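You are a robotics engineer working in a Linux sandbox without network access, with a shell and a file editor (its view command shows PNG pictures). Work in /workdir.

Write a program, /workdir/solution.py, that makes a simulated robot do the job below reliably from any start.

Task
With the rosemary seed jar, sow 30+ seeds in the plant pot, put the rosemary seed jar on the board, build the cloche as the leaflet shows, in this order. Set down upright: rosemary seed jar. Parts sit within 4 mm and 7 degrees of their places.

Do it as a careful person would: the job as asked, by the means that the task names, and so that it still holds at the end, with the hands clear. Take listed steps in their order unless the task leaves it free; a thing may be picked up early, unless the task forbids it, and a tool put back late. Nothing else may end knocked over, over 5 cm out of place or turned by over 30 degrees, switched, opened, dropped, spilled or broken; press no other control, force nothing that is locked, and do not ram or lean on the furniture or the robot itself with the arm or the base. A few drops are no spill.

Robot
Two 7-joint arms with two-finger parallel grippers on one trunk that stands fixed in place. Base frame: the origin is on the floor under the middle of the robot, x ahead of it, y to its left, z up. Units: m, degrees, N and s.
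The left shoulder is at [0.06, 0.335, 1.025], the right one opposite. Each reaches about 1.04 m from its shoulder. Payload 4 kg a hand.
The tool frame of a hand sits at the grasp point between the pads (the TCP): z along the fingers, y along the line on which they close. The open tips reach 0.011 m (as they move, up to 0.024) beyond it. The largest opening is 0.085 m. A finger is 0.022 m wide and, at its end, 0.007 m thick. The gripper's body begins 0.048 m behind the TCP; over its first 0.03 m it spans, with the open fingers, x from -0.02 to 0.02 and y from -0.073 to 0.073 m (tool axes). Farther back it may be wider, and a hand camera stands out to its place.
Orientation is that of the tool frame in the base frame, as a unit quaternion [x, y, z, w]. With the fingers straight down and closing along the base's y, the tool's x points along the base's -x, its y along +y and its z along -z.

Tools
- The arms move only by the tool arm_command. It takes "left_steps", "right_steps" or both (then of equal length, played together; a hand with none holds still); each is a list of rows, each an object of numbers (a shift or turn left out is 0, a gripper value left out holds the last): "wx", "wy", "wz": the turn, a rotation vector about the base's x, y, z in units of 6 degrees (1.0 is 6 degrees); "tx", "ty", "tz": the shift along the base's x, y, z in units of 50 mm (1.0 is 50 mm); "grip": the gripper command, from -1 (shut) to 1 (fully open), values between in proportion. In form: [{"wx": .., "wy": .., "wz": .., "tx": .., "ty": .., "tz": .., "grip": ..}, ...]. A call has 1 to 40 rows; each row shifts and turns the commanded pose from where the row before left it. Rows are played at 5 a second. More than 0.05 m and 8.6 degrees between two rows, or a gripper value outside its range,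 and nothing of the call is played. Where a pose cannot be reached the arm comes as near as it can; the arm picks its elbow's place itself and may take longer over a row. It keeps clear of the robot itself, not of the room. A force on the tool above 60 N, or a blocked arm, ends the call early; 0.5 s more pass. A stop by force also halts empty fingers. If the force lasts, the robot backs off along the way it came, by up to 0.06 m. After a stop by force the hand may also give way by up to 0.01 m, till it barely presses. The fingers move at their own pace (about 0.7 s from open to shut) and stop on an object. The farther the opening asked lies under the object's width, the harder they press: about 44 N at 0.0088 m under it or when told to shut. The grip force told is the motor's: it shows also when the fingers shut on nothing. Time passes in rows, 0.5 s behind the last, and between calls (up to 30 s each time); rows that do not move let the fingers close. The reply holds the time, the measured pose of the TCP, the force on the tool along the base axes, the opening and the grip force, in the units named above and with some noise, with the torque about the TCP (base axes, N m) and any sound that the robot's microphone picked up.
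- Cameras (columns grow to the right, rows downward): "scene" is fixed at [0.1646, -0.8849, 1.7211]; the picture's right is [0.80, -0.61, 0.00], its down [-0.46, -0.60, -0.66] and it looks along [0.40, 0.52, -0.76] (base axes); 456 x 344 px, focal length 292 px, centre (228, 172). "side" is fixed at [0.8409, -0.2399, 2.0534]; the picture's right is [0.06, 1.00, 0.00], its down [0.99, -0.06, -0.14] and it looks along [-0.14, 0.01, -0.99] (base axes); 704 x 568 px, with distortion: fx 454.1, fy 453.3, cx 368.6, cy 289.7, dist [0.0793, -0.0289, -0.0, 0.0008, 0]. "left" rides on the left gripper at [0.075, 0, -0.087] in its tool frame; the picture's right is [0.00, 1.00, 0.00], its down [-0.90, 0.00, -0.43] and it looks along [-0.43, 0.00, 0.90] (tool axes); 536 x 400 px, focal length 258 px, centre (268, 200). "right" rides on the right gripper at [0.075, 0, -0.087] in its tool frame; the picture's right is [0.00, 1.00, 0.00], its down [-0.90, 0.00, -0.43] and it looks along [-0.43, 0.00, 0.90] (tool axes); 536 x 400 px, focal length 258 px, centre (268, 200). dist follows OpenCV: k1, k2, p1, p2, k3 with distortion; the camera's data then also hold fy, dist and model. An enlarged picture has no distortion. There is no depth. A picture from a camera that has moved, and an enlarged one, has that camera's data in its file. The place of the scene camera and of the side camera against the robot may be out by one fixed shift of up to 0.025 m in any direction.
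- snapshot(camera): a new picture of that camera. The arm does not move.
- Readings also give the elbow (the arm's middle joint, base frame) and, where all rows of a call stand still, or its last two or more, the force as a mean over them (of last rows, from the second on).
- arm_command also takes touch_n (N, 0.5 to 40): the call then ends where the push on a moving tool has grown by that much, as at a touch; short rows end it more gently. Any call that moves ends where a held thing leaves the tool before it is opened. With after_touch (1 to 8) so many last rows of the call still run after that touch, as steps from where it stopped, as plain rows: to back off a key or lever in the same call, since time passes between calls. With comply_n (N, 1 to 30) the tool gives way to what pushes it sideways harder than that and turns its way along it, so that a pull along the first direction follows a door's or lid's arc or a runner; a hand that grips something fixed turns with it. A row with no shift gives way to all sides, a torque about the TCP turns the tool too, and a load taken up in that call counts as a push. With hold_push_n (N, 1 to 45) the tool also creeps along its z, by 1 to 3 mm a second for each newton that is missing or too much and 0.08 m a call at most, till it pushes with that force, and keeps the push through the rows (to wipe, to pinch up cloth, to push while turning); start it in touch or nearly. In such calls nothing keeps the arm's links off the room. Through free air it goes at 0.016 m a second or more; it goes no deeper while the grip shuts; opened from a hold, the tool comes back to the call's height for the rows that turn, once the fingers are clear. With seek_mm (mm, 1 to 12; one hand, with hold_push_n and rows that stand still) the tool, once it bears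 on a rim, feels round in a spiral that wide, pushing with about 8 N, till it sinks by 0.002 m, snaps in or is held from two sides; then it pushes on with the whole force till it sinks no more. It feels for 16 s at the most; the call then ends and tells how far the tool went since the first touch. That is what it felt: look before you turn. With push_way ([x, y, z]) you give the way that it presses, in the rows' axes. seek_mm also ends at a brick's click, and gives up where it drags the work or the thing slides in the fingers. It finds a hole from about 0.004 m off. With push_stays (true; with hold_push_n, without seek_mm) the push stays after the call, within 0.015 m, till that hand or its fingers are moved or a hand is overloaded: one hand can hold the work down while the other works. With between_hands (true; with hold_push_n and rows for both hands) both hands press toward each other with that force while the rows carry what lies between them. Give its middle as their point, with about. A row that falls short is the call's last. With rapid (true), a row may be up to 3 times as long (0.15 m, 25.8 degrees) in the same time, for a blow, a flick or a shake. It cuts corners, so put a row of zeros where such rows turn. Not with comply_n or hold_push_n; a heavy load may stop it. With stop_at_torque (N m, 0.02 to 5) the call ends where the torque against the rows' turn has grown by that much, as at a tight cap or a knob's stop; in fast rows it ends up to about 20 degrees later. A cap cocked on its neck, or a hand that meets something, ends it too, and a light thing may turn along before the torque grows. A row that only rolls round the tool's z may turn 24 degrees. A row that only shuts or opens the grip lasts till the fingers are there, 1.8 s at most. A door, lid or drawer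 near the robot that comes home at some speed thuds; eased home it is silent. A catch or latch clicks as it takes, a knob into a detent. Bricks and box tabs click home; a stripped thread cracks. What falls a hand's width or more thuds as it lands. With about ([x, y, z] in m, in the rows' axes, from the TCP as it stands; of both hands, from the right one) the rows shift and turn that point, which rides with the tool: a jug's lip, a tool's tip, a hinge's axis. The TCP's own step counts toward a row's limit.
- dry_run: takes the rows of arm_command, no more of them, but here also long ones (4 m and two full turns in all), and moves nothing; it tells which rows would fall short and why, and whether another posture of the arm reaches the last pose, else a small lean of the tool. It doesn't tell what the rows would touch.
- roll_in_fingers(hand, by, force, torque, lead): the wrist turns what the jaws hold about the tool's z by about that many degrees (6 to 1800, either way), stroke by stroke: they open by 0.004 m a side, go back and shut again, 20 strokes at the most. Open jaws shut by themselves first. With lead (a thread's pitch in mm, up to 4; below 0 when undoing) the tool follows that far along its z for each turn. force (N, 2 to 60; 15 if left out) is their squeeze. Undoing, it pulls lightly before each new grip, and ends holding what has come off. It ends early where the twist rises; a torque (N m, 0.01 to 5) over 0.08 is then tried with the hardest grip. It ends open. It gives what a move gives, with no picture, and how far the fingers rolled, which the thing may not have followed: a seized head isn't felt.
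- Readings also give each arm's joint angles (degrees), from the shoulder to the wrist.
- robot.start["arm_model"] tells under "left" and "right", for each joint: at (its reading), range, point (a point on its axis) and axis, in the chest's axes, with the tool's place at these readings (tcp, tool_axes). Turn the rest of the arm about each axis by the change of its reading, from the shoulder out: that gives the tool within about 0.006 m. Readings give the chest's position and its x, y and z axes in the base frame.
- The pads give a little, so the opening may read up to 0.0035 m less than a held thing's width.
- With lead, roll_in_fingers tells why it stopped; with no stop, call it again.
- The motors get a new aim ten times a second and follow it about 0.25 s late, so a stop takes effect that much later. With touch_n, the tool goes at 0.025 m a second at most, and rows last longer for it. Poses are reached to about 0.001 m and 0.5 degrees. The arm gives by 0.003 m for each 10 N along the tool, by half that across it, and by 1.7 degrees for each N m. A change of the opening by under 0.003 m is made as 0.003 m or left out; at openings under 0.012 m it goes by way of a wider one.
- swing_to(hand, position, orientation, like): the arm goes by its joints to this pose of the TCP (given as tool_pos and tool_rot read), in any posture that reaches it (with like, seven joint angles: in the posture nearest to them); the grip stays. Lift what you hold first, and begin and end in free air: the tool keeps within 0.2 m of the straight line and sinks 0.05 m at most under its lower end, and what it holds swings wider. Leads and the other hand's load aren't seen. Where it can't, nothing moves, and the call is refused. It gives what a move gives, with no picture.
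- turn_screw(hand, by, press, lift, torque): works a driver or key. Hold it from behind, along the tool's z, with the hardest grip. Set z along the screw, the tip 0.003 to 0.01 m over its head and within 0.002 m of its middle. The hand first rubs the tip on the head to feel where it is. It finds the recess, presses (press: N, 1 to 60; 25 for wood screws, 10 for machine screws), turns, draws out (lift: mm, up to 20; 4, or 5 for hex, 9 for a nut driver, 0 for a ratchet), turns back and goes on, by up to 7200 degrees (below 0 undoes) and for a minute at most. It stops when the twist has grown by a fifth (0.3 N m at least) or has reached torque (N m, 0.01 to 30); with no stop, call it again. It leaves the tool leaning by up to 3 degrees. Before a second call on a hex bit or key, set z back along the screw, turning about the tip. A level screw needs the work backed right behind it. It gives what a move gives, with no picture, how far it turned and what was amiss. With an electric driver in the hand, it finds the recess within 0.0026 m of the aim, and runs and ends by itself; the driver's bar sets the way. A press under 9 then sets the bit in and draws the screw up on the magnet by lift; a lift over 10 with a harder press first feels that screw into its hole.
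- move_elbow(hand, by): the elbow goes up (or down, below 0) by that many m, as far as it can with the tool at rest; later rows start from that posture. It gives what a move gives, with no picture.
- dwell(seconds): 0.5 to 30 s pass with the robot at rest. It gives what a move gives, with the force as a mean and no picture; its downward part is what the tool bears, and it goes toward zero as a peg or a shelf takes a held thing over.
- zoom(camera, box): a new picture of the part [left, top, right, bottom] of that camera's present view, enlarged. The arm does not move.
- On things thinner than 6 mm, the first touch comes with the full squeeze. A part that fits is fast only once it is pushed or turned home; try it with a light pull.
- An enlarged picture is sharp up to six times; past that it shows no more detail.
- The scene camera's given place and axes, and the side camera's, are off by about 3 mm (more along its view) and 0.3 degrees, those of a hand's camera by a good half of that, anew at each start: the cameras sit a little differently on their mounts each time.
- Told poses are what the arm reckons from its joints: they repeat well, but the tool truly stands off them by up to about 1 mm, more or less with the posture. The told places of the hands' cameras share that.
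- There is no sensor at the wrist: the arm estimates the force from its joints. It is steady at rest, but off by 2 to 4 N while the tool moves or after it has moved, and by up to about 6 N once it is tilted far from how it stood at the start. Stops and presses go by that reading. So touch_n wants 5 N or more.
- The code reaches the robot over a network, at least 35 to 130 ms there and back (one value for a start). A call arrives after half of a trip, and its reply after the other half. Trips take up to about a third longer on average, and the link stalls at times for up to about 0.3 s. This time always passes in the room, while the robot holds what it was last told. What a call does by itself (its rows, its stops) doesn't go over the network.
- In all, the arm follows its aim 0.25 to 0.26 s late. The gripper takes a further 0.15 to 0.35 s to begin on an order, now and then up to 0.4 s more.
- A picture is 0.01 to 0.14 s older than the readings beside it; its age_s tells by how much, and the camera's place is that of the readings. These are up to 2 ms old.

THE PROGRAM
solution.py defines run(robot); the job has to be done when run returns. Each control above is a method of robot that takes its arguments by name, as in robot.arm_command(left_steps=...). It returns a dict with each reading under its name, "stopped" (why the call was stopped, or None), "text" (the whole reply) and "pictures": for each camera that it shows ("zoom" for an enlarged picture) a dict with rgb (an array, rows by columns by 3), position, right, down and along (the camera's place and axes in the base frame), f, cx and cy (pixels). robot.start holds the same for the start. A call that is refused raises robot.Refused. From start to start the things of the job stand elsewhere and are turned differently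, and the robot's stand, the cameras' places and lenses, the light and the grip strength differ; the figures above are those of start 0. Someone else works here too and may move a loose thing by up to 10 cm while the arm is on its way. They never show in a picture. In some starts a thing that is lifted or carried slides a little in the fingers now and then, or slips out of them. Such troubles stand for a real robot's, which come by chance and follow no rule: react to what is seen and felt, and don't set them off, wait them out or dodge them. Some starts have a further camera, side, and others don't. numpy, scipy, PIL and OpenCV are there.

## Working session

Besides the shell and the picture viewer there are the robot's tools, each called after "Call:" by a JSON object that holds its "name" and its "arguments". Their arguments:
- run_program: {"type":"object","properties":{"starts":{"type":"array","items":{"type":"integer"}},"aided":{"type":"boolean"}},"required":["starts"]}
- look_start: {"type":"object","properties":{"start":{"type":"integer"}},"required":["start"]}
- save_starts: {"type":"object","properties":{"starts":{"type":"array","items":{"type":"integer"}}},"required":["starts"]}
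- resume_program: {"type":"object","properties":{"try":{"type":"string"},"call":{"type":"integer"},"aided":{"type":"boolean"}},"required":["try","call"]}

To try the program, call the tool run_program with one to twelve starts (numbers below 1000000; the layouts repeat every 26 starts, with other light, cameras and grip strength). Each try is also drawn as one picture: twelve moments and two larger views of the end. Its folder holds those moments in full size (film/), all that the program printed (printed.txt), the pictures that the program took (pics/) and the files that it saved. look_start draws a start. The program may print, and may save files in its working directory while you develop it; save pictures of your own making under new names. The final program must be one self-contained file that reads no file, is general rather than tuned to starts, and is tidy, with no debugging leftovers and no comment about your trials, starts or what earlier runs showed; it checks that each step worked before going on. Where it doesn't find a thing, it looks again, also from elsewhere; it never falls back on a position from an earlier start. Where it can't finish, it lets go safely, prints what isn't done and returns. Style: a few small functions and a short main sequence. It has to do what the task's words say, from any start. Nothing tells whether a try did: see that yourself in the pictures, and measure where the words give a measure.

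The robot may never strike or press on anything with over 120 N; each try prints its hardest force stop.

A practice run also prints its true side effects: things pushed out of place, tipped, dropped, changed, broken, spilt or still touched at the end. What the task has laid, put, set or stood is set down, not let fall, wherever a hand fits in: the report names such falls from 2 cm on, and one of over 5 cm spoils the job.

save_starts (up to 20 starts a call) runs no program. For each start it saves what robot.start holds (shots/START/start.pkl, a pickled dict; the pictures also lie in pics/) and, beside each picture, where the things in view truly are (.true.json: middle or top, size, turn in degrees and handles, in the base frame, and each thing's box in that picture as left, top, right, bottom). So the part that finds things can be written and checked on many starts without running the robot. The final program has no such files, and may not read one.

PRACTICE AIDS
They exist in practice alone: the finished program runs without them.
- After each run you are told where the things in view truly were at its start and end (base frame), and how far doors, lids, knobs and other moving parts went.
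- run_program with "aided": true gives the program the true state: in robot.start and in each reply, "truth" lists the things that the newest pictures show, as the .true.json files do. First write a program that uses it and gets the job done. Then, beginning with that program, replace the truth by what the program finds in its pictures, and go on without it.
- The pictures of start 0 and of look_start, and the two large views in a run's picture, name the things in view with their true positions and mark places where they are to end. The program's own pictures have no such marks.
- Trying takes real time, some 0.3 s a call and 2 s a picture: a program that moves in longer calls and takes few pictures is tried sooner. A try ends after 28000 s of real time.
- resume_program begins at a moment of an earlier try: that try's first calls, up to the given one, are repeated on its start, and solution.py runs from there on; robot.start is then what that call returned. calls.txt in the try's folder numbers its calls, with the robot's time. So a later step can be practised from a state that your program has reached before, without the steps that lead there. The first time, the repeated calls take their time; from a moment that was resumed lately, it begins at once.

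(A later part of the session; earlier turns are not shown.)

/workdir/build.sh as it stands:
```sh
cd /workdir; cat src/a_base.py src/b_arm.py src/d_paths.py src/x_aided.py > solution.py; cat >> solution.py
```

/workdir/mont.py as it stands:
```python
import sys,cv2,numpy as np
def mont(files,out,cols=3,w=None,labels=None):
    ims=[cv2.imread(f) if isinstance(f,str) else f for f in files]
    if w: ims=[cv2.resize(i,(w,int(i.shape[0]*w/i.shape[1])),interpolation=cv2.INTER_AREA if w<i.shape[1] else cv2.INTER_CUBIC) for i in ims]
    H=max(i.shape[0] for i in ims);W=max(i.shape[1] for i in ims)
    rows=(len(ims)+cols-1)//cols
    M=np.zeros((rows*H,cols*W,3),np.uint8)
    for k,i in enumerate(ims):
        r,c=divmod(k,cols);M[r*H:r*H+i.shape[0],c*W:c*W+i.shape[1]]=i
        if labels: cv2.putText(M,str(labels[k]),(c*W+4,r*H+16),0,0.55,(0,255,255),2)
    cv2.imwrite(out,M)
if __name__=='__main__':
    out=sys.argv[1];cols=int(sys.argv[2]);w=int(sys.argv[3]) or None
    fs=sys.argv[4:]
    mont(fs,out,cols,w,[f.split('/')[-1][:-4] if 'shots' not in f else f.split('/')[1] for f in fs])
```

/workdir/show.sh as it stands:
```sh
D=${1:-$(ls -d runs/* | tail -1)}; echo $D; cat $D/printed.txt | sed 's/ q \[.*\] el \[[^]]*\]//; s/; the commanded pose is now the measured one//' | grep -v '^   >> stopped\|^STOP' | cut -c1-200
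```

Call:
{"name": "run_program", "arguments": {"starts": [1], "aided": true}}

```text
start 1: the program crashed; ended at 17 s after 4 calls; force stops 0; side effects: none; picture: runs/015_start1/film.png
truly, at the start (base frame, m): rosemary seed jar middle [0.695, 0.283, 0.843], turned -87.0 degrees; plant pot middle [0.911, 0.024, 0.846], turned 121.0 degrees; board top [0.668, -0.042, 0.808], turned -89.0 degrees; cloche dish middle [0.668, -0.042, 0.826], turned -89.0 degrees; plant stake middle [0.621, 0.19, 0.869], turned -89.0 degrees; stem thermometer middle [0.714, 0.196, 0.869], turned -89.0 degrees; clear dome middle [0.67, -0.237, 0.901], turned -89.0 degrees; vent plug middle [0.717, 0.108, 0.82], turned -89.0 degrees; stake holder middle [0.666, 0.193, 0.823], turned -89.0 degrees
truly, at the end (base frame, m): rosemary seed jar middle [0.695, 0.283, 0.843], turned -87.0 degrees; plant pot middle [0.911, 0.024, 0.846], turned 121.0 degrees; board top [0.668, -0.042, 0.808], turned -89.0 degrees; cloche dish middle [0.668, -0.042, 0.826], turned -89.0 degrees; plant stake middle [0.621, 0.19, 0.869], turned -89.0 degrees; stem thermometer middle [0.714, 0.196, 0.869], turned -89.0 degrees; clear dome middle [0.67, -0.237, 0.901], turned -89.0 degrees; vent plug middle [0.717, 0.108, 0.82], turned -89.0 degrees
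PLAN [np.float64(0.2), np.float64(0.2)] right yaw 0 lean 30 roll 180 [ 55.  30.  35.  39.  -3.  89. -29.] cpu 0.0
park left t 7.0 [0.2999, 0.5799, 1.2203] F [2.6, 0.0, 0.0] w 0.0851 0.2 q [4.1, -9.2, 54.4, 82.6, -7.9, 89.8, 50.0] el [-0.002, 0.3419, 1.441] None
swung right t 16.5 [0.5806, 0.0002, 1.2498] F [0.0, -2.1, 0.3] w 0.0851 0.0 q [53.8, 30.1, 30.9, 37.7, -0.3, 89.5, -29.9] el [0.1909, -0.1612, 1.3869] None
Traceback (most recent call last):
  File "solution.py", line 457, in run
    rod(b,'stake'); rod(b,'thermometer'); dome(b); plug(b)
    ~~~^^^^^^^^^^^
  File "solution.py", line 442, in rod
    foot=at_height(b.at['holder']+heading(b.yaw+90)*(0.047 if name=='thermometer' else -0.047),0.812)
                   ~~~~^^^^^^^^^^
KeyError: 'holder'
```

```bash
cd /workdir; D=$(ls -d runs/* | tail -1); sh show.sh $D | cut -c1-260; python mont.py w/m.png 5 380 $(ls $D/0*{stake,thermo}*z.png $D/0*dome*.png $D/0*plug*z.png)
```

```text
runs/015_start1
PLAN [np.float64(0.2), np.float64(0.2)] right yaw 0 lean 30 roll 180 [ 55.  30.  35.  39.  -3.  89. -29.] cpu 0.0
park left t 7.0 [0.2999, 0.5799, 1.2203] F [2.6, 0.0, 0.0] w 0.0851 0.2 None
swung right t 16.5 [0.5806, 0.0002, 1.2498] F [0.0, -2.1, 0.3] w 0.0851 0.0 None
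Traceback (most recent call last):
  File "solution.py", line 457, in run
    rod(b,'stake'); rod(b,'thermometer'); dome(b); plug(b)
    ~~~^^^^^^^^^^^
  File "solution.py", line 442, in rod
    foot=at_height(b.at['holder']+heading(b.yaw+90)*(0.047 if name=='thermometer' else -0.047),0.812)
                   ~~~~^^^^^^^^^^
KeyError: 'holder'ls: cannot access 'runs/015_start1/0*stake*z.png': No such file or directory
ls: cannot access 'runs/015_start1/0*thermo*z.png': No such file or directory
ls: cannot access 'runs/015_start1/0*dome*.png': No such file or directory
ls: cannot access 'runs/015_start1/0*plug*z.png': No such file or directory
Traceback (most recent call last):
  File "/workdir/mont.py", line 15, in <module>
    mont(fs,out,cols,w,[f.split('/')[-1][:-4] if 'shots' not in f else f.split('/')[1] for f in fs])
    ~~~~^^^^^^^^^^^^^^^^^^^^^^^^^^^^^^^^^^^^^^^^^^^^^^^^^^^^^^^^^^^^^^^^^^^^^^^^^^^^^^^^^^^^^^^^^^^^
  File "/workdir/mont.py", line 5, in mont
    H=max(i.shape[0] for i in ims);W=max(i.shape[1] for i in ims)
ValueError: max() iterable argument is empty
```

View /workdir/w/m.png

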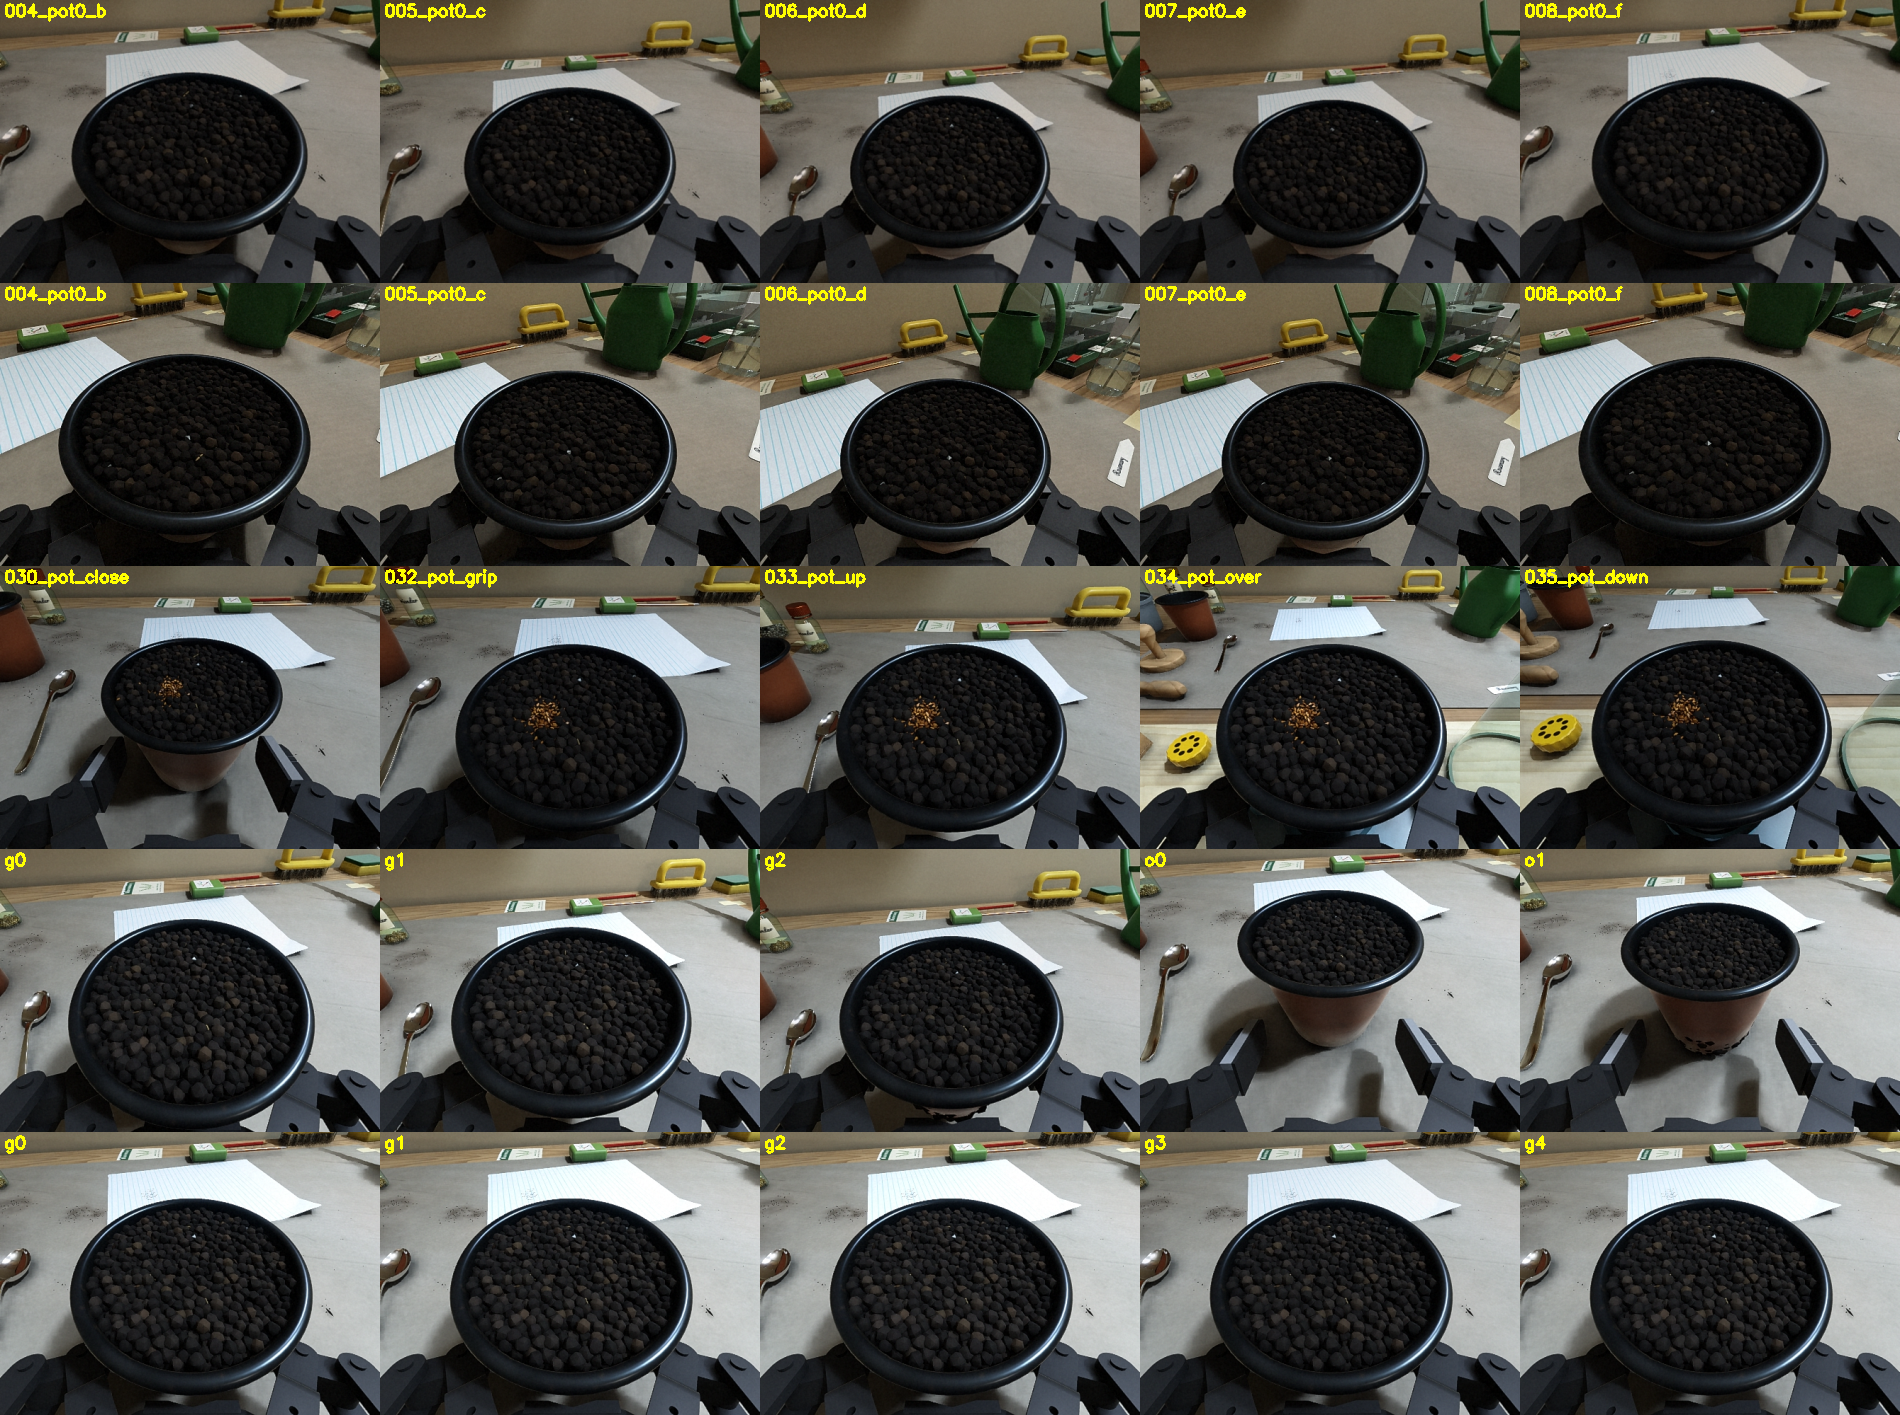

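```bash
cd /workdir; ls; ls src w runs; cat src/build.sh; cat src/a_base.py src/b_arm.py
```

```text
build.sh
lib0.py
meas.py
mont.py
pics
runs
shots
show.sh
solution.py
src
start0
t.py
tools_list.py
w
runs:
003_start1
004_start1
005_start1
006_start1
007_start1
008_start1
009_start1
010_start1
011_start1
012_start1
012_start21
013_start1
014_start1
014_start4
015_start1

src:
a_base.py
b_arm.py
d_paths.py
x_aided.py

w:
a.png
b.png
brk.py
core.py
m.png
m2.png
plantest.py
world.py
"""Sow rosemary from its jar, put the jar on the board and build the cloche."""
import itertools

import cv2
import numpy as np
from scipy.ndimage import map_coordinates
from scipy.optimize import least_squares
from scipy.spatial.transform import Rotation as Rot

X, Y, Z = np.eye(3)
TABLE, MAT, BOARD = 0.800, 0.803, 0.808
HIGH = 1.16

# Each thing as a stack of upright cylinders: radius and top above its foot.
SHAPES = {
    'dish': [(0.084, 0.022), (0.044, 0.037)],
    'pot': [(0.051, 0.085)],
    'jar': [(0.020, 0.086)],
    'dome': [(0.076, 0.125), (0.062, 0.148), (0.042, 0.160), (0.020, 0.186)],
    'plug': [(0.019, 0.025)],
    'stake': [(0.012, 0.115)],
    'thermometer': [(0.010, 0.115)],
    'holder': [(0.026, 0.030)],
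}

# The hand as balls in its tool frame: x, y, z and radius.
HAND_BALLS = np.array(
    [(x, side * y, z, r) for side in (1, -1) for x, y, z, r in
     ((0, 0.045, -0.025, 0.016), (0, 0.058, -0.050, 0.020), (0, 0.058, -0.080, 0.020), (0.060, 0.022, -0.156, 0.028))]
    + [(0.082, 0, -0.100, 0.024), (-0.038, 0, -0.104, 0.025), (0, 0, -0.072, 0.025), (0, 0, -0.115, 0.040)]
    + [(0, 0, z, 0.046) for z in np.arange(-0.15, -0.32, -0.04)])


class Trouble(Exception):
    """A step could not be done."""


def heading(yaw):
    return np.array([np.cos(np.radians(yaw)), np.sin(np.radians(yaw)), 0.0])


def at_height(p, z):
    return np.array([p[0], p[1], z])


def apart(a, b):
    return float(np.hypot(a[0] - b[0], a[1] - b[1]))


def attitude(yaw, lean, roll=0.0):
    """Fingers `lean` degrees ahead of straight down; roll 0 has the camera below, 180 on top."""
    return Rot.from_euler('ZYZ', [yaw, 180 - lean, roll], degrees=True)


# ---------------------------------------------------------------- the arms

class Arm:
    """One arm: its readings, its moves and a model of its joints."""

    def __init__(self, robot, hand):
        self.robot, self.hand, self.reply = robot, hand, robot.start
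        self.side = 1 if hand == 'left' else -1
        model = robot.start['arm_model'][hand]
        axes, chest = np.array(robot.start['chest axes']), np.array(robot.start['chest position'])
        self.zero, self.limits = np.radians(model['at']), np.radians(model['range'])
        self.points = np.vstack([model['point'], model['tcp']]) @ axes + chest
        self.axes = np.array(model['axis']) @ axes
        self.axes /= np.linalg.norm(self.axes, axis=1, keepdims=True)
        self.tool = Rot.from_matrix((np.array(model['tool_axes']) @ axes).T).as_matrix()
        self.aim = self.pos, self.rot

    def read(self, name):
        return np.array(self.reply[f'{self.hand}_{name}'])

    @property
    def pos(self):
        return self.read('tool_pos')

    @property
    def rot(self):
        return Rot.from_quat(self.read('tool_rot'))

    @property
    def joints(self):
        return np.radians(self.read('joint angles'))

    def chain(self, q):
        """Joint points with the TCP, joint axes and tool rotation, for many postures at once."""
        turn, shift = np.tile(np.eye(3), (len(q), 1, 1)), np.zeros((len(q), 3))
        points, axes = [], []
        for i in range(7):
            points.append(turn @ self.points[i] + shift)
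            axes.append(turn @ self.axes[i])
            turn = turn @ Rot.from_rotvec(np.outer(q[:, i] - self.zero[i], self.axes[i])).as_matrix()
            shift = points[-1] - turn @ self.points[i]
        points.append(turn @ self.points[7] + shift)
        return np.stack(points, 1), np.stack(axes, 1), turn @ self.tool

    def solve(self, q, pos, rot, rounds):
        """Least joint motion from q toward the poses; gives the postures and how far they miss."""
        for _ in range(rounds):
            points, axes, tool = self.chain(q)
            twist = Rot.from_matrix(rot.as_matrix() @ tool.transpose(0, 2, 1)).as_rotvec()
            miss = np.hstack([pos - points[:, 7], twist])
            jac = np.concatenate([np.cross(axes, points[:, 7:] - points[:, :7]), axes], 2)
            step = (jac @ np.linalg.solve(jac.transpose(0, 2, 1) @ jac + 2e-4 * np.eye(6), miss[..., None]))[..., 0]
            step /= np.maximum(1, np.abs(step).max(1, keepdims=True) / 0.4)
            q = np.clip(q + step, *self.limits.T)
        return q, np.linalg.norm(miss * [1, 1, 1, 0.2, 0.2, 0.2], axis=1)

    def balls(self, q):
        """Centres and radii of balls that cover the hand and the arm."""
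        points, _, tool = self.chain(q)
        hand = points[:, 7:] + HAND_BALLS[:, :3] @ tool.transpose(0, 2, 1)
        forearm = points[:, 3:4] + np.linspace(0, 1, 7)[:, None] * (points[:, 5:6] - points[:, 3:4])
        return np.hstack([hand, forearm]), np.r_[HAND_BALLS[:, 3], [0.06] * 7]

    def send(self, rows, **options):
        """Plays rows; after a stop the robot aims at where the tool is, and so does this arm."""
        for first in range(0, len(rows), 40):
            self.reply = self.robot.arm_command(**{self.hand + '_steps': rows[first:first + 40]}, **options)
            if self.reply['stopped']:
                self.aim = self.pos, self.rot
                break
        return self.reply['stopped']

    def follow(self, poses, step=0.03, turn=6.0, **options):
        """Straight lines through the poses; gives the reason if the call was stopped."""
        rows = []
        for pos, rot in poses:
            shift, twist = pos - self.aim[0], (rot * self.aim[1].inv()).as_rotvec(degrees=True)
            count = int(max(1, np.ceil(np.linalg.norm(shift) / step), np.ceil(np.linalg.norm(twist) / turn)))
            values = np.r_[shift / 0.05, twist / 6] / count
            rows += [dict(zip(('tx', 'ty', 'tz', 'wx', 'wy', 'wz'), values.tolist()))] * count
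            self.aim = pos, rot
        return self.send(rows, **options)

    def move(self, pos, rot=None, **options):
        return self.follow([(pos, self.aim[1] if rot is None else rot)], **options)

    def shift(self, by, **options):
        return self.move(self.aim[0] + by, **options)

    def grip(self, opening):
        self.send([{'grip': float(np.clip(opening / 0.0425 - 1, -1, 1))}])
        return float(self.read('width'))

    def wait(self, seconds):
        self.reply = self.robot.dwell(seconds=seconds)

    def swing(self, pos, rot, posture):
        self.reply = self.robot.swing_to(hand=self.hand, position=pos.tolist(), orientation=rot.as_quat().tolist(),
                                         like=np.degrees(posture).tolist())
        self.aim = self.pos, self.rot


# ---------------------------------------------------------------- choosing a way

def clearance(centres, radii, cylinders):
    """Least gap between the balls and the cylinders (x, y, radius, top) or the table."""
    sideways = np.linalg.norm(centres[..., None, :2] - cylinders[:, :2], axis=-1) - cylinders[:, 2]
    above = centres[..., None, 2] - cylinders[:, 3]
    gaps = np.hypot(np.maximum(sideways, 0), np.maximum(above, 0)).min(-1)
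    return (np.minimum(gaps, centres[..., 2] - BOARD + 0.012) - radii).min(-1)


def posture_costs(arm, q, miss, cylinders):
    """Costs for lack of room, of joint travel, of wrist bend and of reach; 10 is too much."""
    def lack(value, wanted):
        return 10 * np.maximum(0, 1 - value / wanted) ** 3
    spare = np.degrees(np.minimum(q - arm.limits[:, 0], arm.limits[:, 1] - q)).min(1)
    return np.array([lack(clearance(*arm.balls(q), cylinders) - 0.003, 0.04), lack(spare, 30),
                     0.6 * lack(np.degrees(np.abs(q[:, 5])), 40), (miss / 0.003) ** 2])


def path_cost(arm, q, paths, cylinders):
    """Plays equally long paths from the postures q; gives the cost of each and the last postures."""
    points, _, tool = arm.chain(q)
    pos, rot, costs = points[:, 7], Rot.from_matrix(tool), []
    for poses in zip(*paths):
        shift = np.array([p for p, _ in poses]) - pos
        twist = (Rot.concatenate([r for _, r in poses]) * rot.inv()).as_rotvec()
        count = int(1 + max(np.abs(shift).max() / 0.04, np.abs(twist).max() / 0.2))
        for _ in range(count):
            pos, rot = pos + shift / count, Rot.from_rotvec(twist / count) * rot
            q, miss = arm.solve(q, pos, rot, 3)
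            costs.append(posture_costs(arm, q, miss, cylinders))
    return (np.max(costs, 0) + np.mean(costs, 0)).sum(0), q


def first_postures(arm, pos, rot):
    """Distinct elbow-up postures that reach a pose."""
    wrist = pos - 0.31 * rot.apply(Z) - arm.points[1]
    bearing = np.degrees(np.arctan2(wrist[1], wrist[0]))
    seeds = np.radians([(swivel - bearing, 25, swivel, 90, a, b, c) for swivel in (-35, 0, 35)
                        for a in (-110, 0, 110) for b in (-60, 60) for c in (-140, -30, 60, 150)])
    q, miss = arm.solve(seeds, pos, rot, 30)
    kept = []
    for posture in q[(miss < 0.001) & (arm.chain(q)[0][:, 3, 2] > 1.2)]:
        if all(np.abs(posture - other).max() > 0.5 for other in kept):
            kept.append(posture)
    return kept


def best_way(arm, legs, swing):
    """Cheapest path of the first leg that also leaves a way through the later legs.

    A leg is a list of alternative paths and the cylinders to keep clear of.
    Gives the cost, the posture to begin in and the path.
    """
    paths, cylinders = legs[0]
    starts = [(q, path) for path in paths for q in (first_postures(arm, *path[0]) if swing else [arm.joints])]
    if not starts:
        return np.inf, None, None
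    q, origin = np.array([posture for posture, _ in starts]), np.arange(len(starts))
    effort = 0.05 * np.abs(q - arm.joints).max(1)
    cost, q = path_cost(arm, q, [path for _, path in starts], cylinders)
    cost += effort
    for paths, cylinders in legs[1:]:
        kept = np.argsort(cost)[:20]
        repeated = np.repeat(kept, len(paths))
        more, q = path_cost(arm, q[repeated], paths * len(kept), cylinders)
        cost, origin = cost[repeated] + more, origin[repeated]
    best = np.argmin(cost)
    return (cost[best], *starts[origin[best]])cat: src/build.sh: No such file or directory
```

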